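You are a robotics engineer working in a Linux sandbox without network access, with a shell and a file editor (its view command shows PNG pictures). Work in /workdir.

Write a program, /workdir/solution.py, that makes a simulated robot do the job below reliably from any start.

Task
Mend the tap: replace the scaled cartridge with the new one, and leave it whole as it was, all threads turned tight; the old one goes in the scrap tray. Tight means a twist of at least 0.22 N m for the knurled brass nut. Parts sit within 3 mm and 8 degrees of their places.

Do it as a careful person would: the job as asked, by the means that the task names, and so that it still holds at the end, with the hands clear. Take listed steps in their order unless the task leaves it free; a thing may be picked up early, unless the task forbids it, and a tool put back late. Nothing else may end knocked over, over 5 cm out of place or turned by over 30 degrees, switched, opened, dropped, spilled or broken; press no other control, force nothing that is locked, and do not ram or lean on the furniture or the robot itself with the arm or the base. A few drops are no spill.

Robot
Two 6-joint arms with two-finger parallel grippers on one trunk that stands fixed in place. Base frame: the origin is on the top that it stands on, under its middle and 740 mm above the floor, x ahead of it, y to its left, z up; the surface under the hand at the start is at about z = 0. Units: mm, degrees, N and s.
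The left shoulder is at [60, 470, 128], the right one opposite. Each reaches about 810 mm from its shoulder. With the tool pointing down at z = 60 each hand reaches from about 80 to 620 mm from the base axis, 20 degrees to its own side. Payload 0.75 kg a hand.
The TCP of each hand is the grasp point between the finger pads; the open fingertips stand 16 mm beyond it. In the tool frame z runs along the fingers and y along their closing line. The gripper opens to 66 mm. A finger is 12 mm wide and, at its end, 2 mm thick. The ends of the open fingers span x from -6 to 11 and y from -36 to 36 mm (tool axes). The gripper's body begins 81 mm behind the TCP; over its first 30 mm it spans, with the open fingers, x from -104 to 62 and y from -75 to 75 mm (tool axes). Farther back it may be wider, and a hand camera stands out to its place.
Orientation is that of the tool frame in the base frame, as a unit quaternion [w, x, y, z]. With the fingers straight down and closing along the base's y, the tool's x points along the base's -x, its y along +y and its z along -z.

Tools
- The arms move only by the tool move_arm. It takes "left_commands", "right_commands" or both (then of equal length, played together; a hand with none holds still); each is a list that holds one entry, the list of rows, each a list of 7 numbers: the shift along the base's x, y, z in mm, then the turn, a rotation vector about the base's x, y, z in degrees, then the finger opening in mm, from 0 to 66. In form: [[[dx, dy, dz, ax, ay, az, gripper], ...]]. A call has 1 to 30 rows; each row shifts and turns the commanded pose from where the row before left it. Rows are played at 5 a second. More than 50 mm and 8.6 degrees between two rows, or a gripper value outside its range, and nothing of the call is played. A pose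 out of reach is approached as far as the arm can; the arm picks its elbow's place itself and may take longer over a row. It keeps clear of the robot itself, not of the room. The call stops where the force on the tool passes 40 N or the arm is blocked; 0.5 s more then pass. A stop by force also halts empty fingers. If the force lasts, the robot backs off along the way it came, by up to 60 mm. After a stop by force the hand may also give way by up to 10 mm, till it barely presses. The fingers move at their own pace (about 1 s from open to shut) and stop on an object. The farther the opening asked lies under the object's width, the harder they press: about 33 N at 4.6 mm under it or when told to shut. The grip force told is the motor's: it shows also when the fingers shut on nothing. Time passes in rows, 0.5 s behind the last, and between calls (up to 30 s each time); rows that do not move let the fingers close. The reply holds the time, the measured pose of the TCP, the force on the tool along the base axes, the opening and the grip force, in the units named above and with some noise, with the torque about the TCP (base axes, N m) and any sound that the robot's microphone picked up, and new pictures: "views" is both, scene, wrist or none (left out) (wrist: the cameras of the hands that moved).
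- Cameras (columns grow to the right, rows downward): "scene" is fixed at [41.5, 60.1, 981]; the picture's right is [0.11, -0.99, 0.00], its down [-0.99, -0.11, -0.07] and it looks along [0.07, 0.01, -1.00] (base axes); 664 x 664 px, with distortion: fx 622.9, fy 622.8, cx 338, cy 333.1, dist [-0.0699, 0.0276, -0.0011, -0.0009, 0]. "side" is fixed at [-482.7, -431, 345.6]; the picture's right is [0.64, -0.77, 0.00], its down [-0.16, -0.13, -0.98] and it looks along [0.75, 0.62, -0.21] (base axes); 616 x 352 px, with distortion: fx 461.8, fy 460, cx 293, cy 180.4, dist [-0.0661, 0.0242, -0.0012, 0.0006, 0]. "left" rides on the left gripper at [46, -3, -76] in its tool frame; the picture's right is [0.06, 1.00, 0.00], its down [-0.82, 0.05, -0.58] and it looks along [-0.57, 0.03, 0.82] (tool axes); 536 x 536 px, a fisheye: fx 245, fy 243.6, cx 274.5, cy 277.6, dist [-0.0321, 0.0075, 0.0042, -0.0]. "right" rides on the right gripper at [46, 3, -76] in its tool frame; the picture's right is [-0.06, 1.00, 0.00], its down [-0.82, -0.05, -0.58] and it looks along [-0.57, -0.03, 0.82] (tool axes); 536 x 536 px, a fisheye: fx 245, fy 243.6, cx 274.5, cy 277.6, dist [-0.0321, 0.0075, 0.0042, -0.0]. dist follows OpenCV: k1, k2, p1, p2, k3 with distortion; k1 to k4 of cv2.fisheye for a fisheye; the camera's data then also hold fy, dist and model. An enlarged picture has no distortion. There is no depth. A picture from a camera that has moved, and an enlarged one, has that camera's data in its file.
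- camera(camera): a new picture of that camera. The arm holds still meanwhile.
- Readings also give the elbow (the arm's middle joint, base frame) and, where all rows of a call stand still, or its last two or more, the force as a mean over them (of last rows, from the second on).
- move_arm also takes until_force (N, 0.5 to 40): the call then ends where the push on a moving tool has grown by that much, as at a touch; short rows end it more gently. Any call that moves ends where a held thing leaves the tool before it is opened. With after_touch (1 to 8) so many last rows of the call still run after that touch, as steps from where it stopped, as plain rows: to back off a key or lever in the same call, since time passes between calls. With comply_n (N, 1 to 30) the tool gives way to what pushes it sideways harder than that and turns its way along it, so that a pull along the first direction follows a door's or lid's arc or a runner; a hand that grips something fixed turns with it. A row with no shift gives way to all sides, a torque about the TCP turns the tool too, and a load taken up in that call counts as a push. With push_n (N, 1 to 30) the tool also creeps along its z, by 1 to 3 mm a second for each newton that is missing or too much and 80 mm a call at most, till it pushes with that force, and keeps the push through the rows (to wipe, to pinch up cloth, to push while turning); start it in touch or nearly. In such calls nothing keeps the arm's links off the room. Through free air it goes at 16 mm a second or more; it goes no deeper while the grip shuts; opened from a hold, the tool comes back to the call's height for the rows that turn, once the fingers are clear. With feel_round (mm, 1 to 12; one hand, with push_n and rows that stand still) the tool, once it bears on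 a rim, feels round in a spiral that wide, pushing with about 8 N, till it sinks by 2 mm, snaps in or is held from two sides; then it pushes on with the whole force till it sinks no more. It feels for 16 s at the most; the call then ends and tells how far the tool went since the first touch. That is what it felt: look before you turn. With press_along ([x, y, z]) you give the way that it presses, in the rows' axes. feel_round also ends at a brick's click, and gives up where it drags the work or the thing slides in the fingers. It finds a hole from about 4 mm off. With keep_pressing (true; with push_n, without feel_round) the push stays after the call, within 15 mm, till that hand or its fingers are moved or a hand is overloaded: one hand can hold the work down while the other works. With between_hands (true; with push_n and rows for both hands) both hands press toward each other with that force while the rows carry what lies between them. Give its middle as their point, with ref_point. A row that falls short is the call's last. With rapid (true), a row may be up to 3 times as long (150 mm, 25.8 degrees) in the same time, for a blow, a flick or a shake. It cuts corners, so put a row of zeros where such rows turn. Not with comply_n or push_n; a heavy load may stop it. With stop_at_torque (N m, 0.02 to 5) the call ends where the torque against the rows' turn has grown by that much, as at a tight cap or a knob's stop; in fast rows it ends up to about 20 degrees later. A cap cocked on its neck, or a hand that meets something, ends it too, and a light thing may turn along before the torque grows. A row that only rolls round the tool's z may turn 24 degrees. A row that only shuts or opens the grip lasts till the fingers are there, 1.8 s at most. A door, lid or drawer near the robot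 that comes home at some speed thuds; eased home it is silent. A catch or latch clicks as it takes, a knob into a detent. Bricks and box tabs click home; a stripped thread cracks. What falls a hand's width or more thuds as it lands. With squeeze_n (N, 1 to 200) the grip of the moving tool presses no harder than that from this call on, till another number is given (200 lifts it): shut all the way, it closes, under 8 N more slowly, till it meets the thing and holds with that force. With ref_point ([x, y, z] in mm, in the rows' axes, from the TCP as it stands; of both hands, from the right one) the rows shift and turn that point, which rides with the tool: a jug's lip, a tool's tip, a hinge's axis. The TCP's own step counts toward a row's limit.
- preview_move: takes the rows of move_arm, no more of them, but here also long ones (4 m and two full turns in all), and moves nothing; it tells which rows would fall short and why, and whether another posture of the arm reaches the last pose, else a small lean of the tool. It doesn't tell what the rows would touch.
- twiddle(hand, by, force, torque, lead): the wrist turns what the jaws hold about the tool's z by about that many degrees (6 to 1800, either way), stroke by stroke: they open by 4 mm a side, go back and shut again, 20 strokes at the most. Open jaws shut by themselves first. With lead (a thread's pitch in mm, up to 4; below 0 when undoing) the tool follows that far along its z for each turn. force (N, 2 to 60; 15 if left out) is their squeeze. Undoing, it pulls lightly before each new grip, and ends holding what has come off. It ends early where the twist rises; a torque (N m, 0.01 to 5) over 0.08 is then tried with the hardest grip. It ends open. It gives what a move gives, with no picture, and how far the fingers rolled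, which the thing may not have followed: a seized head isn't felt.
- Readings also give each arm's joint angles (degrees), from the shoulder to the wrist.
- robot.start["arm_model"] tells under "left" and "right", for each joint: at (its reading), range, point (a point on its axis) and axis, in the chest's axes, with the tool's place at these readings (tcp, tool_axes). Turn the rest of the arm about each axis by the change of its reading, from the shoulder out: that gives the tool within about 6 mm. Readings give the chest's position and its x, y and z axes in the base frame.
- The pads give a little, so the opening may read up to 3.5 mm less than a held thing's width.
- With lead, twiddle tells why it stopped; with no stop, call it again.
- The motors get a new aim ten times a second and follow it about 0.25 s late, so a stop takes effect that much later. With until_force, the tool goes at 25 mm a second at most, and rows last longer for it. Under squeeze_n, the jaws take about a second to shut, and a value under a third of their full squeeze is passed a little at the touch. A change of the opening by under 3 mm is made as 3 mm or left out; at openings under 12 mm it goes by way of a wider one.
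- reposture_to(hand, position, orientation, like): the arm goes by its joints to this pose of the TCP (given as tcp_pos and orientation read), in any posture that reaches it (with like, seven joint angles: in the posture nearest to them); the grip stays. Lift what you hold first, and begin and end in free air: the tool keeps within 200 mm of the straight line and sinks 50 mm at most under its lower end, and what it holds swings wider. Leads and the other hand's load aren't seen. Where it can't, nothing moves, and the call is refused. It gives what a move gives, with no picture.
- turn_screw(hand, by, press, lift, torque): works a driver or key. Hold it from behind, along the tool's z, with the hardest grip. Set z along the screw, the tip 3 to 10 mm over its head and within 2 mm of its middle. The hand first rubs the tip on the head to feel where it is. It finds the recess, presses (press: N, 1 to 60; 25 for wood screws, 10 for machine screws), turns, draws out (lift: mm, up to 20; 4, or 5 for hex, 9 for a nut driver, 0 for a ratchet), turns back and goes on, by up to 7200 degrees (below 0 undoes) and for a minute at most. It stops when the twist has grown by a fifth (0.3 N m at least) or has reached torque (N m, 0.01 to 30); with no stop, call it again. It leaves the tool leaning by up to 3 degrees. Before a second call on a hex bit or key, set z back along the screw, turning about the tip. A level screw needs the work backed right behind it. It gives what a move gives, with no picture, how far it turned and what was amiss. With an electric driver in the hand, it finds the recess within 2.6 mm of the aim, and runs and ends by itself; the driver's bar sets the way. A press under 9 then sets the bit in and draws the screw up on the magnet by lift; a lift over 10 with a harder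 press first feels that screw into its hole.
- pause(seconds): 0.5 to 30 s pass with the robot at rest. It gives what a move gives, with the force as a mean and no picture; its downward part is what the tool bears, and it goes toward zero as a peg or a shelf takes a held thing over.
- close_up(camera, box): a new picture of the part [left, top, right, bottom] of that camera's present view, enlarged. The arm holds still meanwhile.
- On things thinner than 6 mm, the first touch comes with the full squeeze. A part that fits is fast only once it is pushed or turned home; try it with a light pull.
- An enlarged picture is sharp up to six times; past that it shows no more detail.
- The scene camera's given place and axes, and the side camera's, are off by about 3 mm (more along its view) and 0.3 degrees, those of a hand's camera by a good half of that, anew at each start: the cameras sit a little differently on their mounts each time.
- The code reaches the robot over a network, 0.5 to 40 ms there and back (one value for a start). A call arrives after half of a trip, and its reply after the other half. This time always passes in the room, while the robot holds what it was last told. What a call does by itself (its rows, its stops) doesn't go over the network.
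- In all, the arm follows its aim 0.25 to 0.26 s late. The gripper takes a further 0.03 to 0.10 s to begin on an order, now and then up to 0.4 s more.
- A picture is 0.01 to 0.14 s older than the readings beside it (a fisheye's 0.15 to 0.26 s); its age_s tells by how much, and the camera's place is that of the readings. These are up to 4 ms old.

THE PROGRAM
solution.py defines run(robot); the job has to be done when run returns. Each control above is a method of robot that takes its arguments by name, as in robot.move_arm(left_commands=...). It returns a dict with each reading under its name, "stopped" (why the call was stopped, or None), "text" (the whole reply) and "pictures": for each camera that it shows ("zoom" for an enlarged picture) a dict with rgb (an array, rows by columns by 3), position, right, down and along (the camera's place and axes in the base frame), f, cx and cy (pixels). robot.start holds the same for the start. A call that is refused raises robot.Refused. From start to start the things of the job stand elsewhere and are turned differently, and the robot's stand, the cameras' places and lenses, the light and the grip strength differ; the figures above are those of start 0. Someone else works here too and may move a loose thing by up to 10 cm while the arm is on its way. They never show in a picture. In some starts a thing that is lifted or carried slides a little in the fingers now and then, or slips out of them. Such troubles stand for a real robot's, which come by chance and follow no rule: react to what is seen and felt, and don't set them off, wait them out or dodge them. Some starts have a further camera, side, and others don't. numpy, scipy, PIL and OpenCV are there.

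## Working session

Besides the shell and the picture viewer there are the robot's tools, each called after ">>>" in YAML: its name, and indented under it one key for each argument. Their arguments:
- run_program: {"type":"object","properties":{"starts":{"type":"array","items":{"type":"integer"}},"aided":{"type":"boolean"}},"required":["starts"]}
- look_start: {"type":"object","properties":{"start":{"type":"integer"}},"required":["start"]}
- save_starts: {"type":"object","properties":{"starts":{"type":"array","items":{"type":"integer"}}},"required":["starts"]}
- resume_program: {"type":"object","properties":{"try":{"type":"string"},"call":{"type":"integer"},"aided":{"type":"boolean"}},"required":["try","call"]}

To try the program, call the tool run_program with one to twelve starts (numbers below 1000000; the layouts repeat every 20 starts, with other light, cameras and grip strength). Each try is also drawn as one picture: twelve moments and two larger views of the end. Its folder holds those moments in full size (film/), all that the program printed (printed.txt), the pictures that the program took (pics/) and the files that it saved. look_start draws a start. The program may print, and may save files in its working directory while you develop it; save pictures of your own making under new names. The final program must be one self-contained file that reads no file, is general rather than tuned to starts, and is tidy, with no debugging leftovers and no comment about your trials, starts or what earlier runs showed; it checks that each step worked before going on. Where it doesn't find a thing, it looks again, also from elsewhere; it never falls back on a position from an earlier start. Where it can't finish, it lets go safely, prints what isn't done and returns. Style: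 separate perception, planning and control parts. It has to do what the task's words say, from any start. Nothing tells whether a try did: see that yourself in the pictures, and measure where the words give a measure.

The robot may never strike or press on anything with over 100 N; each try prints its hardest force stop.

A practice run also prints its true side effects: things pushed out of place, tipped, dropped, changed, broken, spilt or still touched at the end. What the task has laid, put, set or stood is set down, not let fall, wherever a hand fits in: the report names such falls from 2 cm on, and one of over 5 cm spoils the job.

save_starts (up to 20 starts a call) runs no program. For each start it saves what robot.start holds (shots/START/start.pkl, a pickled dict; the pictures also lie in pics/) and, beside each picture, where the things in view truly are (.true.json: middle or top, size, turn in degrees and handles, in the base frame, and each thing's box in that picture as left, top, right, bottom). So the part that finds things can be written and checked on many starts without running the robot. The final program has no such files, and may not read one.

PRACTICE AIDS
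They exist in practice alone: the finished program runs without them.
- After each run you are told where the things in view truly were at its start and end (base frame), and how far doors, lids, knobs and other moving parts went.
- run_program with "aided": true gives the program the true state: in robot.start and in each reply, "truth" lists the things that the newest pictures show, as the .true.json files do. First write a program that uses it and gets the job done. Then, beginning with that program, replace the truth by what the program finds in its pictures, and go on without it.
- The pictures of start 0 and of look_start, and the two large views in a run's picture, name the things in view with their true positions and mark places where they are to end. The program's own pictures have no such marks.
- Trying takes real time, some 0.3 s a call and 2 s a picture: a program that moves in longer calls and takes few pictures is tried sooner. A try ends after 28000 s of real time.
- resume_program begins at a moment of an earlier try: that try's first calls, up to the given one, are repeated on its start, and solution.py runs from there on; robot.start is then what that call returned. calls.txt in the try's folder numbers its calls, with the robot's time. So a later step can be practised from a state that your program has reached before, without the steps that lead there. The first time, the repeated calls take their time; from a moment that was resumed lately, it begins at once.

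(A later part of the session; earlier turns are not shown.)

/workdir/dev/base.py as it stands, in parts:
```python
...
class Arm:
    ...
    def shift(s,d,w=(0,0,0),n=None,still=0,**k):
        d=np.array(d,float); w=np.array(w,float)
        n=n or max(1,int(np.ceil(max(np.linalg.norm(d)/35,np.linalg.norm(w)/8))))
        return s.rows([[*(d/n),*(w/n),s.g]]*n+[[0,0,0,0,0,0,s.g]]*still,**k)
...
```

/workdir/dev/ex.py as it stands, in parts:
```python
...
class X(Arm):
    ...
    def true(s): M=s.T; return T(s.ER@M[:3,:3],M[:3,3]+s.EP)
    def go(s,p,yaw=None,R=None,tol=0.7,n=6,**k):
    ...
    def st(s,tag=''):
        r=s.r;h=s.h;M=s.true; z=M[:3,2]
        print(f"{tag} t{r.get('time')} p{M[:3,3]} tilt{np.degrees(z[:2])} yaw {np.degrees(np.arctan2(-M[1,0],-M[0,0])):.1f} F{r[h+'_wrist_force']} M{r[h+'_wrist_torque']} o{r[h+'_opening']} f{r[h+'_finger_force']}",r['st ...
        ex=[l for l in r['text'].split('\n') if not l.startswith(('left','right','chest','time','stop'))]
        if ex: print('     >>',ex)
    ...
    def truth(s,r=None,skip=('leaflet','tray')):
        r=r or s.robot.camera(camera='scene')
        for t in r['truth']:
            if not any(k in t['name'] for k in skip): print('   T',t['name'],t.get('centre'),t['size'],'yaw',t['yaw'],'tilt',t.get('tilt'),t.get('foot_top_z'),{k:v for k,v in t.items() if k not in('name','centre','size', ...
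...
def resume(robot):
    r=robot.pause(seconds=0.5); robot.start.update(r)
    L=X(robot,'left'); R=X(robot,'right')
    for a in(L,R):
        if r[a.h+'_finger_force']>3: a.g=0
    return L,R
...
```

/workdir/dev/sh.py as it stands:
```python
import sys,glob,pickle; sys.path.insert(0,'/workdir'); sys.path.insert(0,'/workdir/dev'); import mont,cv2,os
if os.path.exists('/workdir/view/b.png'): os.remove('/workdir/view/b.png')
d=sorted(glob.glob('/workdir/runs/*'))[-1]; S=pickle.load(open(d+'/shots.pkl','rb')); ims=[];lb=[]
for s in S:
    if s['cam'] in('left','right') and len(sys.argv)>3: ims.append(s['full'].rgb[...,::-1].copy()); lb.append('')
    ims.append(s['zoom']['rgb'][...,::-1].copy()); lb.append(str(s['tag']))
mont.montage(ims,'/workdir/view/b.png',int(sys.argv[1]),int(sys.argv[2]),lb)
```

>>> resume_program:
  try: "runs/010_start4"
  call: 232
  aided: true

```text
start 4: the program ran to its end; ended at 598 s after 42 calls; force stops 0; side effects: tap cartridge old is still touched; picture: runs/011_start4/film.png
truly, at the start (base frame, mm): cartridge middle [280.0, -47.0, 43.0], turned -145.0 degrees; chrome dome cover middle [221.0, 50.0, 87.0], turned -180.0 degrees; chrome tap lever middle [221.0, 82.0, 135.0], turned -180.0 degrees; scrap tray top [211.0, -273.0, 4.0], turned -92.0 degrees; tap leaflet middle [439.0, 258.0, 133.0], turned -83.0 degrees; scrap tray middle [211.0, -273.0, 15.0], turned -92.0 degrees
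truly, at the end (base frame, mm): cartridge middle [280.0, -47.0, 43.0], turned -145.0 degrees; red clamp ring middle [137.0, -19.0, 4.0], turned -177.0 degrees; knurled brass nut middle [310.0, 110.0, 16.0], turned -151.0 degrees; chrome dome cover middle [108.0, 68.0, 29.0], turned 180.0 degrees; chrome tap lever middle [109.0, 182.0, 18.0], turned 174.0 degrees; scaled cartridge middle [290.0, 48.0, 146.0], turned 180.0 degrees; scrap tray top [211.0, -273.0, 4.0], turned -92.0 degrees; tap leaflet middle [439.0, 258.0, 133.0], turned -83.0 degrees; scrap tray middle [211.0, -273.0, 15.0], turned -92.0 degrees
go(0) t569.5 p[140.8 -20.6 181. ] tilt[ 0.59 -0.98] yaw 85.0 F[0.0, 8.5, -2.9] M[-0.03, 0.02, -0.05] o33.7 f27.2 
go(2) t573.1 p[137.7 -17.9  25. ] tilt[-0.12  0.84] yaw 85.0 F[-1.3, 6.8, -1.0] M[-0.02, -0.08, 0.04] o33.5 f27.0 
touch t575.2 p[139.  -20.6  19.2] tilt[0.25 0.26] yaw 84.8 F[-0.6, 1.8, -0.5] M[-0.03, 0.01, -0.02] o33.5 f26.6 stopped in row 8 (left hand): the force on the tool changed by as much as was asked; the commanded pose now lies on the row's line, as far along as the tool got
grip t576.5 p[137.9 -20.8  19.2] tilt[-0.08  0.11] yaw 85.0 F[-0.4, 1.0, -0.5] M[0.01, -0.06, 0.0] o49.5 f0.1 
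go(0) t579.0 p[140.9 -27.1 171.3] tilt[ 0.23 -0.23] yaw 84.9 F[0.4, 0.2, -1.9] M[-0.05, 0.01, -0.04] o65.5 f0.1 
go(1) t581.5 p[221.9  49.7 166.1] tilt[-0.04 -0.62] yaw 85.1 F[1.8, -3.3, 1.1] M[-0.04, 0.02, 0.0] o65.5 f0.1 
go(5) t587.3 p[220.9  49.4 126.4] tilt[0.11 0.09] yaw 90.1 F[0.0, 2.0, -1.4] M[0.03, 0.05, 0.01] o29.5 f0.1 
grip t588.9 p[220.9  49.3 126.5] tilt[0.11 0.09] yaw 90.1 F[-1.8, 3.7, -1.1] M[-0.01, -0.01, 0.04] o8.1 f27.0 
up t589.9 p[220.9  49.7 127.8] tilt[0.11 0.26] yaw 89.9 F[-1.6, 3.4, -0.9] M[-0.09, -0.07, 0.04] o8.1 f26.7 
up t590.8 p[220.6  49.7 131.1] tilt[0.03 0.34] yaw 89.9 F[-1.0, 2.1, -3.1] M[-0.1, -0.04, 0.07] o7.9 f27.0 
up t591.7 p[220.9  49.7 134.6] tilt[-0.05  0.59] yaw 89.9 F[-0.7, 1.6, -3.3] M[-0.1, -0.03, 0.06] o7.9 f27.0 
up t592.6 p[220.6  49.5 138.7] tilt[-0.13  0.67] yaw 89.9 F[0.4, 0.0, -3.3] M[-0.1, -0.08, -0.05] o7.9 f26.5 
up t593.6 p[220.7  49.7 141.7] tilt[-0.21  0.75] yaw 89.9 F[-0.4, 1.6, -3.2] M[-0.13, -0.05, -0.04] o7.9 f26.6 
up t594.5 p[220.8  49.3 147.3] tilt[-0.28  1.  ] yaw 89.9 F[-1.2, 1.4, -2.3] M[-0.04, -0.06, -0.01] o7.9 f26.8 
up t595.4 p[221.   48.8 152. ] tilt[-0.28  1.  ] yaw 89.9 F[0.2, 1.5, -2.6] M[-0.06, 0.0, -0.03] o7.9 f26.7 
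up t596.3 p[220.9  48.7 156.6] tilt[-0.2   1.08] yaw 89.8 F[0.0, 0.5, -3.4] M[-0.07, -0.01, -0.02] o7.9 f26.9 
   T cartridge [280.0, -47.0, 43.0] [35.0, 38.0, 86.0] yaw -145.0 tilt 0 [0.0, 86.0] 
   T red clamp ring [137.0, -19.0, 4.0] [34.0, 34.0, 8.0] yaw -177.0 tilt 0 [0.0, 8.0] 
   T knurled brass nut [310.0, 110.0, 16.0] [46.0, 46.0, 32.0] yaw -151.0 tilt 0 [0.0, 32.0] 
   T scaled cartridge [221.0, 47.0, 136.0] [35.0, 38.0, 86.0] yaw 179.0 tilt 1 [93.0, 179.0]
```

```bash
cd /workdir; python3 dev/sh.py 4 480; ls runs | tail -1; head -5 $(ls -d runs/* | tail -1)/printed.txt; tail -8 $(ls -d runs/* | tail -1)/calls.txt
```

```text
011_start4
go(0) t569.5 p[140.8 -20.6 181. ] tilt[ 0.59 -0.98] yaw 85.0 F[0.0, 8.5, -2.9] M[-0.03, 0.02, -0.05] o33.7 f27.2 
go(2) t573.1 p[137.7 -17.9  25. ] tilt[-0.12  0.84] yaw 85.0 F[-1.3, 6.8, -1.0] M[-0.02, -0.08, 0.04] o33.5 f27.0 
touch t575.2 p[139.  -20.6  19.2] tilt[0.25 0.26] yaw 84.8 F[-0.6, 1.8, -0.5] M[-0.03, 0.01, -0.02] o33.5 f26.6 stopped in row 8 (left hand): the force on the tool changed by as much as was asked; the commanded pose now lies on the row's line, as far along as the tool got
grip t576.5 p[137.9 -20.8  19.2] tilt[-0.08  0.11] yaw 85.0 F[-0.4, 1.0, -0.5] M[0.01, -0.06, 0.0] o49.5 f0.1 
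go(0) t579.0 p[140.9 -27.1 171.3] tilt[ 0.23 -0.23] yaw 84.9 F[0.4, 0.2, -1.9] M[-0.05, 0.01, -0.04] o65.5 f0.1 
267 597.0 s move_arm
268 597.0 s camera
269 597.1 s close_up
270 597.1 s close_up
271 597.2 s camera
272 598.1 s move_arm
273 598.1 s camera
274 598.1 s close_up
```

View /workdir/view/b.png

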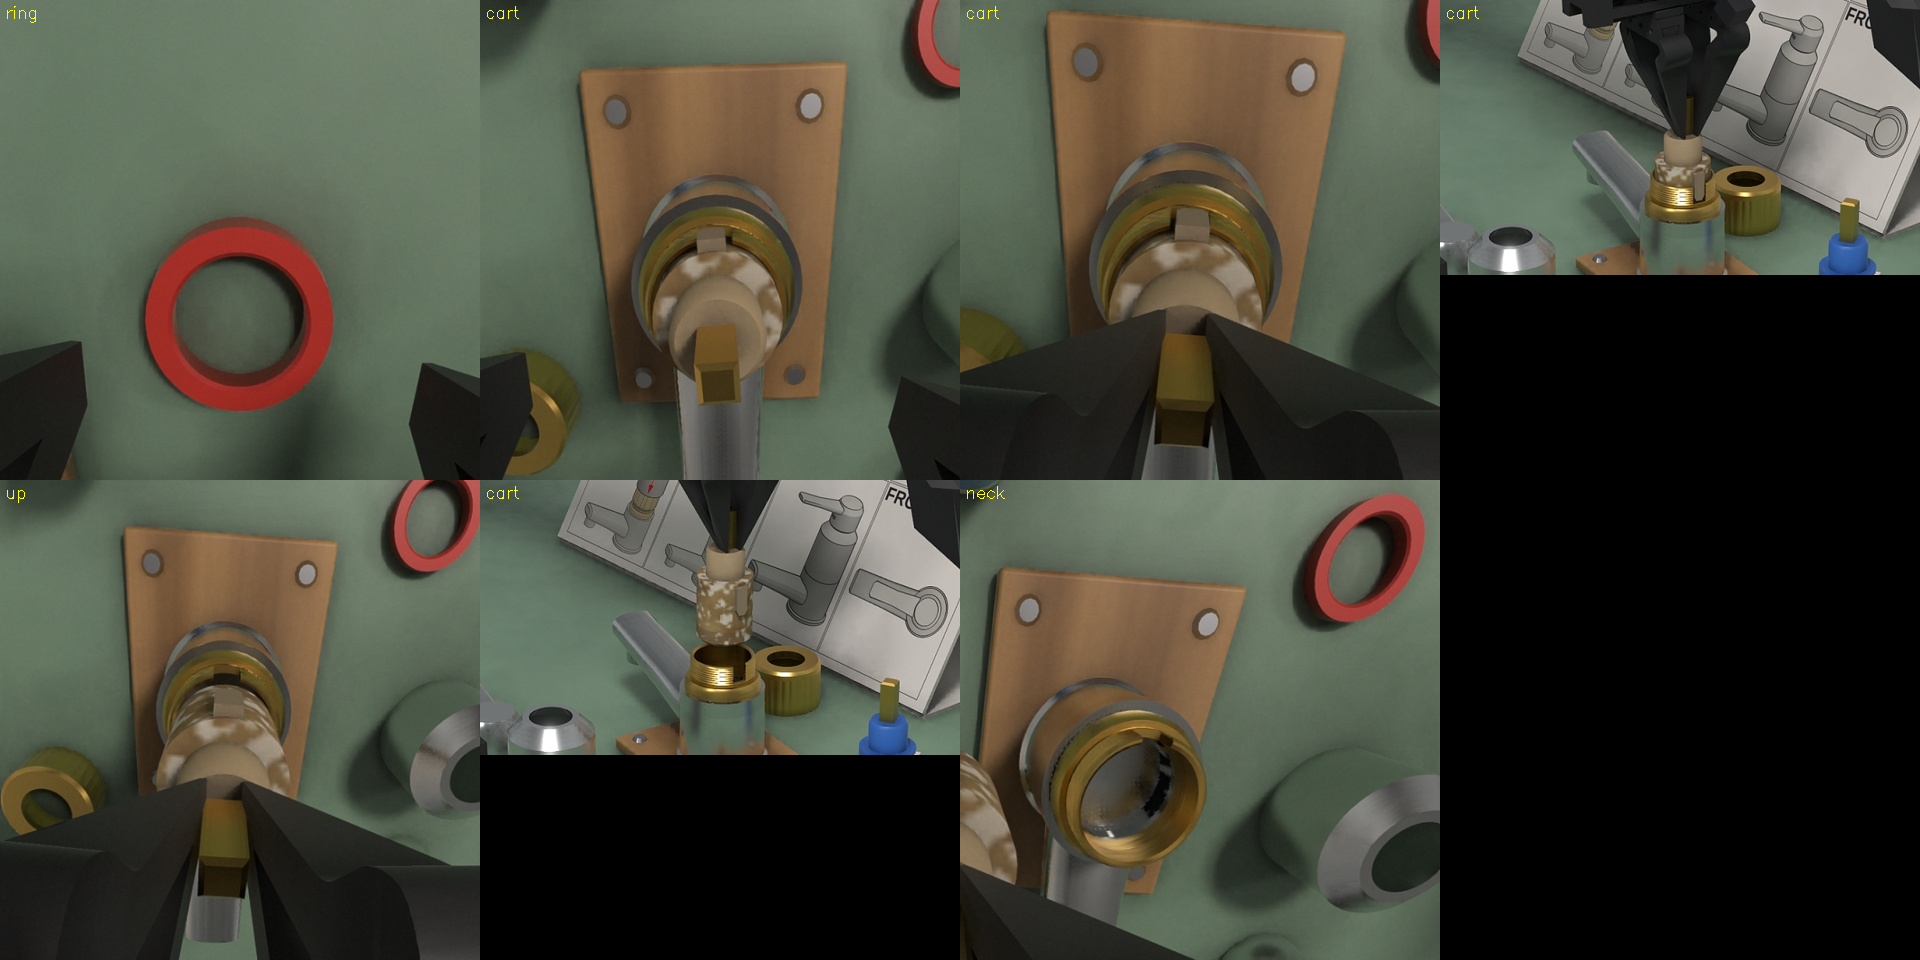

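```bash
cd /workdir; cat > solution.py <<'E'
import sys; sys.path.insert(0,'/workdir/dev')
from ex import *
def run(robot):
    L,R=resume(robot); x,y=221,50
    for dx,dy,yaw in [(0,0,90),(1,0,90),(2,0,90),(3,0,90),(0,1,90),(0,2,90),(0,-2,90),(0,-3,90),(0,0,84),(0,0,80)]:
        print('== try',dx,dy,yaw)
        L.go([x+dx,y+dy,166],yaw,n=8,tol=0.5)
        L.shift([0,0,-48],n=16,until_force=8); L.st('in')
        L.truth(robot.camera(camera='side'),skip=('leaflet','tray','chrome','nut','ring'))
        L.shift([0,0,170-L.true[2,3]],n=8)
E
```

```text
(no output)
```

>>> resume_program:
  try: "runs/011_start4"
  call: 271
  aided: true

```text
start 4: the program ran to its end; ended at 719 s after 107 calls; force stops 0; side effects: tap cartridge old is still touched; picture: runs/012_start4/film.png
truly, at the start (base frame, mm): cartridge middle [280.0, -47.0, 43.0], turned -145.0 degrees; chrome dome cover middle [221.0, 50.0, 87.0], turned -180.0 degrees; chrome tap lever middle [221.0, 82.0, 135.0], turned -180.0 degrees; scrap tray top [211.0, -273.0, 4.0], turned -92.0 degrees; tap leaflet middle [439.0, 258.0, 133.0], turned -83.0 degrees; scrap tray middle [211.0, -273.0, 15.0], turned -92.0 degrees
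truly, at the end (base frame, mm): cartridge middle [280.0, -47.0, 43.0], turned -145.0 degrees; red clamp ring middle [137.0, -19.0, 4.0], turned -177.0 degrees; knurled brass nut middle [310.0, 110.0, 16.0], turned -151.0 degrees; chrome dome cover middle [108.0, 68.0, 29.0], turned 180.0 degrees; chrome tap lever middle [109.0, 182.0, 18.0], turned 174.0 degrees; scaled cartridge middle [220.0, 52.0, 127.0], turned 170.0 degrees; scrap tray top [211.0, -273.0, 4.0], turned -92.0 degrees; tap leaflet middle [439.0, 258.0, 133.0], turned -83.0 degrees; scrap tray middle [211.0, -273.0, 15.0], turned -92.0 degrees
7.9 f27.1 
   T cartridge [280.0, -47.0, 43.0] [35.0, 38.0, 86.0] yaw -145.0 tilt 0 [0.0, 86.0] 
   T scaled cartridge [221.0, 50.0, 95.0] [35.0, 38.0, 86.0] yaw 180.0 tilt 3 [51.0, 139.0] 
== try 0 -2 90
go(7) t680.5 p[221.2  47.5 166. ] tilt[0.02 0.01] yaw 90.1 F[0.8, -0.1, -0.3] M[-0.06, -0.01, -0.02] o7.9 f26.8 
in t682.2 p[221.3  47.4 158.4] tilt[ 0.1  -0.39] yaw 90.0 F[0.5, -0.1, 1.5] M[-0.05, -0.01, -0.01] o7.9 f27.1 stopped in row 6 (left hand): the force on the tool changed by as much as was asked; the commanded pose now lies on the row's line, as far along as the tool got
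   T cartridge [280.0, -47.0, 43.0] [35.0, 38.0, 86.0] yaw -145.0 tilt 0 [0.0, 86.0] 
   T scaled cartridge [221.0, 45.0, 123.0] [35.0, 38.0, 86.0] yaw 180.0 tilt 2 [79.0, 166.0] 
== try 0 -3 90
go(7) t691.8 p[220.2  47.7 164.2] tilt[-0.05  0.42] yaw 90.0 F[0.2, -1.1, -1.1] M[-0.04, -0.06, -0.04] o7.9 f27.2 
in t693.6 p[220.6  47.  158.2] tilt[ 0.1  -0.07] yaw 90.1 F[0.4, -0.4, 1.1] M[0.01, 0.01, 0.0] o7.9 f27.0 stopped in row 6 (left hand): the force on the tool changed by as much as was asked; the commanded pose now lies on the row's line, as far along as the tool got
   T cartridge [280.0, -47.0, 43.0] [35.0, 38.0, 86.0] yaw -145.0 tilt 0 [0.0, 86.0] 
   T scaled cartridge [221.0, 45.0, 123.0] [35.0, 38.0, 86.0] yaw 180.0 tilt 2 [79.0, 166.0] 
== try 0 0 84
go(7) t703.1 p[220.   51.4 166.9] tilt[0.09 0.12] yaw 84.2 F[-1.6, 2.6, -2.0] M[-0.01, 0.0, -0.01] o7.9 f27.0 
in t705.2 p[219.4  50.7 157.4] tilt[-0.01 -0.28] yaw 83.8 F[-0.8, 3.8, -1.5] M[0.02, -0.02, 0.03] o7.9 f26.4 stopped in row 8 (left hand): the force on the tool changed by as much as was asked; the commanded pose now lies on the row's line, as far along as the tool got
   T cartridge [280.0, -47.0, 43.0] [35.0, 38.0, 86.0] yaw -145.0 tilt 0 [0.0, 86.0] 
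   T scaled cartridge [219.0, 49.0, 122.0] [35.0, 38.0, 86.0] yaw 174.0 tilt 2 [79.0, 166.0] 
== try 0 0 80
go(7) t713.8 p[221.2  50.3 165.4] tilt[-0.13 -0.03] yaw 80.0 F[-0.5, -0.1, 0.8] M[-0.03, 0.01, 0.03] o7.9 f27.2 
in t717.0 p[221.   51.3 136.3] tilt[-0.13 -0.03] yaw 80.2 F[-1.9, 2.0, -3.2] M[-0.24, -0.11, 0.03] o7.9 f26.9 stopped in row 13 (left hand): the force on the tool changed by as much as was asked; the commanded pose now lies on the row's line, as far along as the tool got
   T cartridge [280.0, -47.0, 43.0] [35.0, 38.0, 86.0] yaw -145.0 tilt 0 [0.0, 86.0] 
   T scaled cartridge [221.0, 50.0, 101.0] [35.0, 38.0, 86.0] yaw 170.0 tilt 2 [57.0, 144.0]
```

```bash
cd /workdir; ls runs | tail -1; grep -v "T cartridge" $(ls -d runs/* | tail -1)/printed.txt | cut -c1-135
```

```text
012_start4
== try 0 0 90
go(7) t605.6 p[222.2  50.6 166.7] tilt[ 0.18 -0.15] yaw 90.3 F[0.8, -1.7, 0.1] M[-0.01, -0.02, -0.05] o7.9 f26.8 
in t609.3 p[221.2  50.1 126.2] tilt[ 0.58 -0.73] yaw 90.4 F[0.2, -1.5, 5.8] M[0.18, 0.12, -0.01] o7.9 f26.6 
   T scaled cartridge [221.0, 49.0, 91.0] [35.0, 38.0, 86.0] yaw 180.0 tilt 1 [48.0, 134.0] 
== try 1 0 90
go(7) t618.8 p[221.3  51.6 167.1] tilt[-0.14  0.18] yaw 90.1 F[-1.8, 2.6, -1.5] M[0.0, -0.05, 0.04] o7.9 f26.9 
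in t622.5 p[220.9  51.3 126.6] tilt[ 0.09 -0.88] yaw 90.2 F[0.5, -0.5, 3.4] M[0.1, -0.02, 0.04] o7.9 f27.0 
   T scaled cartridge [221.0, 50.0, 92.0] [35.0, 38.0, 86.0] yaw 180.0 tilt 2 [48.0, 135.0] 
== try 2 0 90
go(7) t632.0 p[223.6  49.9 167.1] tilt[ 0.1  -0.07] yaw 90.0 F[-0.1, -2.0, -0.3] M[-0.06, -0.04, 0.04] o7.9 f27.3 
in t634.0 p[222.7  52.3 157.9] tilt[ 0.18 -0.47] yaw 90.1 F[-0.8, 3.6, -2.1] M[-0.03, -0.01, 0.04] o7.9 f27.1 stopped in row 7 (left ha
   T scaled cartridge [223.0, 50.0, 123.0] [35.0, 38.0, 86.0] yaw 180.0 tilt 2 [79.0, 166.0] 
== try 3 0 90
go(7) t643.5 p[222.9  51.8 162.4] tilt[-0.37  0.75] yaw 89.9 F[0.2, -1.7, -3.4] M[-0.06, -0.06, 0.04] o7.9 f26.7 
in t647.2 p[221.5  51.6 128.4] tilt[ 0.09 -1.04] yaw 89.9 F[-1.2, -1.0, 3.0] M[0.11, 0.05, 0.04] o7.9 f26.8 
   T scaled cartridge [221.0, 50.0, 93.0] [35.0, 38.0, 86.0] yaw 180.0 tilt 2 [50.0, 137.0] 
== try 0 1 90
go(7) t656.8 p[220.8  51.1 165.8] tilt[0.03 0.02] yaw 89.8 F[2.0, -6.1, 0.5] M[0.04, 0.11, -0.05] o7.9 f27.3 
in t660.5 p[219.9  52.1 129.6] tilt[ 0.57 -1.21] yaw 89.9 F[1.4, -0.9, 3.7] M[0.04, 0.02, -0.01] o7.9 f27.0 
   T scaled cartridge [220.0, 50.0, 94.0] [35.0, 38.0, 86.0] yaw 180.0 tilt 3 [50.0, 138.0] 
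== try 0 2 90
go(5) t667.2 p[220.9  51.8 166.4] tilt[0.03 0.02] yaw 89.8 F[1.7, -5.4, 0.4] M[0.04, 0.01, -0.01] o7.9 f26.7 
in t671.0 p[220.8  52.6 130.5] tilt[ 0.49 -1.45] yaw 89.9 F[-0.3, -2.5, 4.2] M[0.21, 0.05, -0.03] o7.9 f27.1 
   T scaled cartridge [221.0, 50.0, 95.0] [35.0, 38.0, 86.0] yaw 180.0 tilt 3 [51.0, 139.0] 
== try 0 -2 90
go(7) t680.5 p[221.2  47.5 166. ] tilt[0.02 0.01] yaw 90.1 F[0.8, -0.1, -0.3] M[-0.06, -0.01, -0.02] o7.9 f26.8 
in t682.2 p[221.3  47.4 158.4] tilt[ 0.1  -0.39] yaw 90.0 F[0.5, -0.1, 1.5] M[-0.05, -0.01, -0.01] o7.9 f27.1 stopped in row 6 (left ha
   T scaled cartridge [221.0, 45.0, 123.0] [35.0, 38.0, 86.0] yaw 180.0 tilt 2 [79.0, 166.0] 
== try 0 -3 90
go(7) t691.8 p[220.2  47.7 164.2] tilt[-0.05  0.42] yaw 90.0 F[0.2, -1.1, -1.1] M[-0.04, -0.06, -0.04] o7.9 f27.2 
in t693.6 p[220.6  47.  158.2] tilt[ 0.1  -0.07] yaw 90.1 F[0.4, -0.4, 1.1] M[0.01, 0.01, 0.0] o7.9 f27.0 stopped in row 6 (left hand):
   T scaled cartridge [221.0, 45.0, 123.0] [35.0, 38.0, 86.0] yaw 180.0 tilt 2 [79.0, 166.0] 
== try 0 0 84
go(7) t703.1 p[220.   51.4 166.9] tilt[0.09 0.12] yaw 84.2 F[-1.6, 2.6, -2.0] M[-0.01, 0.0, -0.01] o7.9 f27.0 
in t705.2 p[219.4  50.7 157.4] tilt[-0.01 -0.28] yaw 83.8 F[-0.8, 3.8, -1.5] M[0.02, -0.02, 0.03] o7.9 f26.4 stopped in row 8 (left han
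   T scaled cartridge [219.0, 49.0, 122.0] [35.0, 38.0, 86.0] yaw 174.0 tilt 2 [79.0, 166.0] 
== try 0 0 80
go(7) t713.8 p[221.2  50.3 165.4] tilt[-0.13 -0.03] yaw 80.0 F[-0.5, -0.1, 0.8] M[-0.03, 0.01, 0.03] o7.9 f27.2 
in t717.0 p[221.   51.3 136.3] tilt[-0.13 -0.03] yaw 80.2 F[-1.9, 2.0, -3.2] M[-0.24, -0.11, 0.03] o7.9 f26.9 stopped in row 13 (left h
   T scaled cartridge [221.0, 50.0, 101.0] [35.0, 38.0, 86.0] yaw 170.0 tilt 2 [57.0, 144.0] 
```

```bash
cd /workdir; ls -la . dev runs view; cat dev/base.py; cat dev/ex.py
```

```text
.:
total 40
drwxr-xr-x  8 agent agent 4096 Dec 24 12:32 .
drwxr-xr-x 22 root  root  4096 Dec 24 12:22 ..
drwxr-xr-x  3 agent agent 4096 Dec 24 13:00 dev
-rw-r--r--  1 agent agent  784 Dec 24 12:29 mont.py
drwxr-xr-x  2 agent agent 4096 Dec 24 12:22 pics
drwxr-xr-x 13 agent agent 4096 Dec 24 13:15 runs
drwxr-xr-x 22 agent agent 4096 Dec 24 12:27 shots
-rw-r--r--  1 agent agent  501 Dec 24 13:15 solution.py
drwxr-xr-x  3 agent agent 4096 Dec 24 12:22 start0
drwxr-xr-x  2 agent agent 4096 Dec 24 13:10 view

dev:
total 68
drwxr-xr-x 3 agent agent 4096 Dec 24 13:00 .
drwxr-xr-x 8 agent agent 4096 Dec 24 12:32 ..
drwxr-xr-x 2 agent agent 4096 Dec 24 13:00 __pycache__
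-rw-r--r-- 1 agent agent 4504 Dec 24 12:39 base.py
-rw-r--r-- 1 agent agent 4188 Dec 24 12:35 bfit.py
-rw-r--r-- 1 agent agent 7842 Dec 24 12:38 efit.py
-rw-r--r-- 1 agent agent 2539 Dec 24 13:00 ex.py
-rw-r--r-- 1 agent agent  578 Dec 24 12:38 models.py
-rw-r--r-- 1 agent agent  562 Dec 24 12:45 sh.py
-rw-r--r-- 1 agent agent  828 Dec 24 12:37 t1.py
-rw-r--r-- 1 agent agent  836 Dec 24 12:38 t2.py
-rw-r--r-- 1 agent agent  512 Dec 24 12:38 t3.py
-rw-r--r-- 1 agent agent 1189 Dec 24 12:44 t4.py
-rw-r--r-- 1 agent agent  521 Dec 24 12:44 t5.py

runs:
total 52
drwxr-xr-x 13 agent agent 4096 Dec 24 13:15 .
drwxr-xr-x  8 agent agent 4096 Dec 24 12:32 ..
drwxr-xr-x  4 agent agent 4096 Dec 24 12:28 002_start0
drwxr-xr-x  4 agent agent 4096 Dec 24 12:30 003_start0
drwxr-xr-x  4 agent agent 4096 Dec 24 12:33 004_start4
drwxr-xr-x  4 agent agent 4096 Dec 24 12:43 005_start4
drwxr-xr-x  4 agent agent 4096 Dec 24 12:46 006_start4
drwxr-xr-x  4 agent agent 4096 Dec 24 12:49 007_start4
drwxr-xr-x  4 agent agent 4096 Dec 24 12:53 008_start4
drwxr-xr-x  4 agent agent 4096 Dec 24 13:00 009_start4
drwxr-xr-x  4 agent agent 4096 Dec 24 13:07 010_start4
drwxr-xr-x  4 agent agent 4096 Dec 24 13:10 011_start4
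drwxr-xr-x  4 agent agent 4096 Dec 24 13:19 012_start4

view:
total 10340
drwxr-xr-x 2 agent agent    4096 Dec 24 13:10 .
drwxr-xr-x 8 agent agent    4096 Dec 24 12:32 ..
-rw-r--r-- 1 agent agent 1655648 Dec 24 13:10 b.png
-rw-r--r-- 1 agent agent 2656683 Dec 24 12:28 m0.png
-rw-r--r-- 1 agent agent 2674507 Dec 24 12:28 m12.png
-rw-r--r-- 1 agent agent  996120 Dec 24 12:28 m18.png
-rw-r--r-- 1 agent agent 2585070 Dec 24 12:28 m6.png
import numpy as np, cv2, pickle, json, os
from scipy.spatial.transform import Rotation as Rot
DOWN=np.diag([-1.,1,-1])
def rz(a): return Rot.from_euler('z',a,degrees=True).as_matrix()
def rv(v): return Rot.from_rotvec(np.asarray(v,float),degrees=True).as_matrix()
def logr(R): return Rot.from_matrix(R).as_rotvec(degrees=True)
def q2R(q): return Rot.from_quat([q[1],q[2],q[3],q[0]]).as_matrix()
def T(R=np.eye(3),p=(0,0,0)):
    M=np.eye(4); M[:3,:3]=R; M[:3,3]=p; return M
def inv(M): return T(M[:3,:3].T,-M[:3,:3].T@M[:3,3])
def app(M,P): return np.asarray(P,float)@M[:3,:3].T+M[:3,3]
def tcp(r,h): return T(q2R(r[h+'_orientation']),r[h+'_tcp_pos'])
class Cam:
    def __init__(s,p):
        s.rgb=p.get('rgb'); R=np.array([p['right'],p['down'],p['along']],float).T
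        u,_,v=np.linalg.svd(R); s.T=T(u@v,p['position'])
        s.f=np.array([p['f'],p.get('fy',p['f'])]); s.c=np.array([p['cx'],p['cy']]); s.model=p.get('model'); s.dist=p.get('dist')
    def pix(s,P):
        P=np.asarray(P,float); x,y,z=P[...,0],P[...,1],P[...,2]
        if s.model=='fisheye':
            r=np.hypot(x,y)+1e-12; t=np.arctan2(r,z); k=s.dist; t2=t*t
            g=t*(1+t2*(k[0]+t2*(k[1]+t2*(k[2]+t2*k[3]))))/r; a,b=x*g,y*g
        else:
            a,b=x/z,y/z
            if s.model:
                k=s.dist; r2=a*a+b*b; g=1+r2*(k[0]+r2*(k[1]+r2*k[4]))
                a,b=a*g+2*k[2]*a*b+k[3]*(r2+2*a*a),b*g+k[2]*(r2+2*b*b)+2*k[3]*a*b
        return np.stack([a,b],-1)*s.f+s.c
    def proj(s,P,Tc=None): return s.pix(app(inv(s.T if Tc is None else Tc),P))
    def ray(s,uv):
        d=(np.asarray(uv,float)-s.c)/s.f
        if s.model=='fisheye':
            rd=np.linalg.norm(d,axis=-1)+1e-12; t=rd.copy(); k=s.dist
            for _ in range(10):
                t2=t*t; t=rd/(1+t2*(k[0]+t2*(k[1]+t2*(k[2]+t2*k[3]))))
            return np.concatenate([d*(np.sin(t)/rd)[...,None],np.cos(t)[...,None]],-1)
        a=d.copy(); one=np.ones(d.shape[:-1]+(1,))
        if s.model:
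            for _ in range(10): a=a+d-(s.pix(np.concatenate([a,one],-1))-s.c)/s.f
        v=np.concatenate([a,one],-1); return v/np.linalg.norm(v,axis=-1,keepdims=True)
    def onz(s,uv,z,Tc=None):
        Tc=s.T if Tc is None else Tc
        d=s.ray(uv)@Tc[:3,:3].T; return Tc[:3,3]+d*((z-Tc[2,3])/d[...,2])[...,None]
def loadpic(path):
    p=json.load(open(path+'.json')); p['rgb']=cv2.imread(path+'.png')[...,::-1].copy(); return Cam(p)
class Arm:
    def __init__(s,robot,h):
        s.robot=robot; s.h=h; s.r=robot.start; s.cmd=tcp(s.r,h); s.g=s.r[h+'_opening']; s.g=min(s.g,66)
    @property
    def T(s): return tcp(s.r,s.h)
    def rows(s,rows,**k):
        s.r=s.robot.move_arm(**{s.h+'_commands':[[list(map(float,x)) for x in rows]]},**k); return s.r
    def shift(s,d,w=(0,0,0),n=None,still=0,**k):
        d=np.array(d,float); w=np.array(w,float)
        n=n or max(1,int(np.ceil(max(np.linalg.norm(d)/35,np.linalg.norm(w)/8))))
        return s.rows([[*(d/n),*(w/n),s.g]]*n+[[0,0,0,0,0,0,s.g]]*still,**k)
    def to(s,M,**k):
        d=M[:3,3]-s.cmd[:3,3]; w=logr(M[:3,:3]@s.cmd[:3,:3].T); s.cmd=M.copy()
        return s.shift(d,w,**k)
    def say(s,tag=''):
        r=s.r;h=s.h
        print(tag,'t',r.get('time'),'p',r[h+'_tcp_pos'],'w',np.round(logr(s.T[:3,:3]@DOWN.T),2),'F',r[h+'_wrist_force'],'M',r[h+'_wrist_torque'],'o',r[h+'_opening'],r[h+'_finger_force'],'stop',r['stopped'])
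        ex={k:v for k,v in r.items() if not k.startswith(('left','right','chest')) and k not in('stopped','text','time','truth','pictures')}
        if ex: print('    ',ex)
class Kin:
    IDX=[0,1,3,4,5,6]
    def __init__(s,start,h):
        m=start['arm_model'][h]; i=s.IDX; s.at=np.array(m['at'])[i]; s.pt=np.array(m['point'])[i]+start['chest position']; a=np.array(m['axis'])[i]; s.ax=a/np.linalg.norm(a,axis=1)[:,None]
        s.range=np.array(m['range'])[i]; u,_,v=np.linalg.svd(np.array(m['tool_axes']).T); s.home=T(u@v,np.array(m['tcp'])+start['chest position'])
    def fk(s,q):
        M=np.eye(4); A=[];P=[]
        for a,p,d in zip(s.ax,s.pt,q-s.at):
            A.append(M[:3,:3]@a); P.append(app(M,p)); R=rv(a*d); M=M@T(R,p-R@p)
        M=M@s.home; A=np.array(A); return M,np.vstack([np.radians(np.cross(A,M[:3,3]-np.array(P))).T,A.T])
    def ik(s,M,q):
        q=np.array(q,float)
        for _ in range(30):
            C,J=s.fk(q); e=np.r_[M[:3,3]-C[:3,3],logr(M[:3,:3]@C[:3,:3].T)]; d=np.linalg.solve(J,e); q+=d*min(1,20/abs(d).max()) if abs(d).max()>0 else 0
            if abs(d).max()<1e-4: break
        return q
from base import *
import sys
np.set_printoptions(precision=2,suppress=True,linewidth=170)
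class X(Arm):
    ER=rv([-1.2,-2.05,-1.7]); EP=np.array([-3.3,-6.6,-0.4])
    @property
    def true(s): M=s.T; return T(s.ER@M[:3,:3],M[:3,3]+s.EP)
    def go(s,p,yaw=None,R=None,tol=0.7,n=6,**k):
        R=rz(yaw)@DOWN if R is None else R
        for i in range(n):
            M=s.true; d=np.array(p)-M[:3,3]; w=logr(R@M[:3,:3].T)
            if np.linalg.norm(d[:2])<tol and abs(d[2])<tol*1.5 and np.linalg.norm(w)<tol: break
            g=1 if i==0 else 0.7
            s.shift(d*g,w*g,still=1,**k)
            if s.r['stopped']: break
        s.st(f'go({i})')
    def st(s,tag=''):
        r=s.r;h=s.h;M=s.true; z=M[:3,2]
        print(f"{tag} t{r.get('time')} p{M[:3,3]} tilt{np.degrees(z[:2])} yaw {np.degrees(np.arctan2(-M[1,0],-M[0,0])):.1f} F{r[h+'_wrist_force']} M{r[h+'_wrist_torque']} o{r[h+'_opening']} f{r[h+'_finger_force']}",r['stopped'] or '')
        ex=[l for l in r['text'].split('\n') if not l.startswith(('left','right','chest','time','stop'))]
        if ex: print('     >>',ex)
    def grip(s,g,**k):
        s.g=g; s.rows([[0,0,0,0,0,0,g]]*3,**k); s.st('grip')
    def zoom(s,cam,P,half,tag=None):
        c=Cam(s.robot.camera(camera=cam)['pictures'][cam]) if cam in('left','right') or cam not in CAMS else CAMS[cam]
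        CAMS[cam]=c
        uv=c.proj(P); H,W=c.rgb.shape[:2]; hy=half*H/W
        b=[max(0,uv[0]-half),max(0,uv[1]-hy),min(W-1,uv[0]+half),min(H-1,uv[1]+hy)]
        r=s.robot.close_up(camera=cam,box=[int(x) for x in b]); z=r['pictures']['zoom']
        SHOTS.append(dict(tag=tag,cam=cam,zoom=z,full=c,r={k:v for k,v in s.r.items() if k!='pictures'},truth=r.get('truth'))); pickle.dump(SHOTS,open('shots.pkl','wb'))
        return r
    def truth(s,r=None,skip=('leaflet','tray')):
        r=r or s.robot.camera(camera='scene')
        for t in r['truth']:
            if not any(k in t['name'] for k in skip): print('   T',t['name'],t.get('centre'),t['size'],'yaw',t['yaw'],'tilt',t.get('tilt'),t.get('foot_top_z'),{k:v for k,v in t.items() if k not in('name','centre','size','yaw','tilt','foot_top_z')} or '')
CAMS={}; SHOTS=[]
def resume(robot):
    r=robot.pause(seconds=0.5); robot.start.update(r)
    L=X(robot,'left'); R=X(robot,'right')
    for a in(L,R):
        if r[a.h+'_finger_force']>3: a.g=0
    return L,R
def put(L,x,y,h,yaw,g):
    L.go([x,y,L.true[2,3]],yaw,n=1); L.go([x,y,h+10],yaw,n=3)
    L.shift([0,0,-20],n=10,until_force=6); L.st('touch'); L.grip(g); L.shift([0,0,50]); L.g=66
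```

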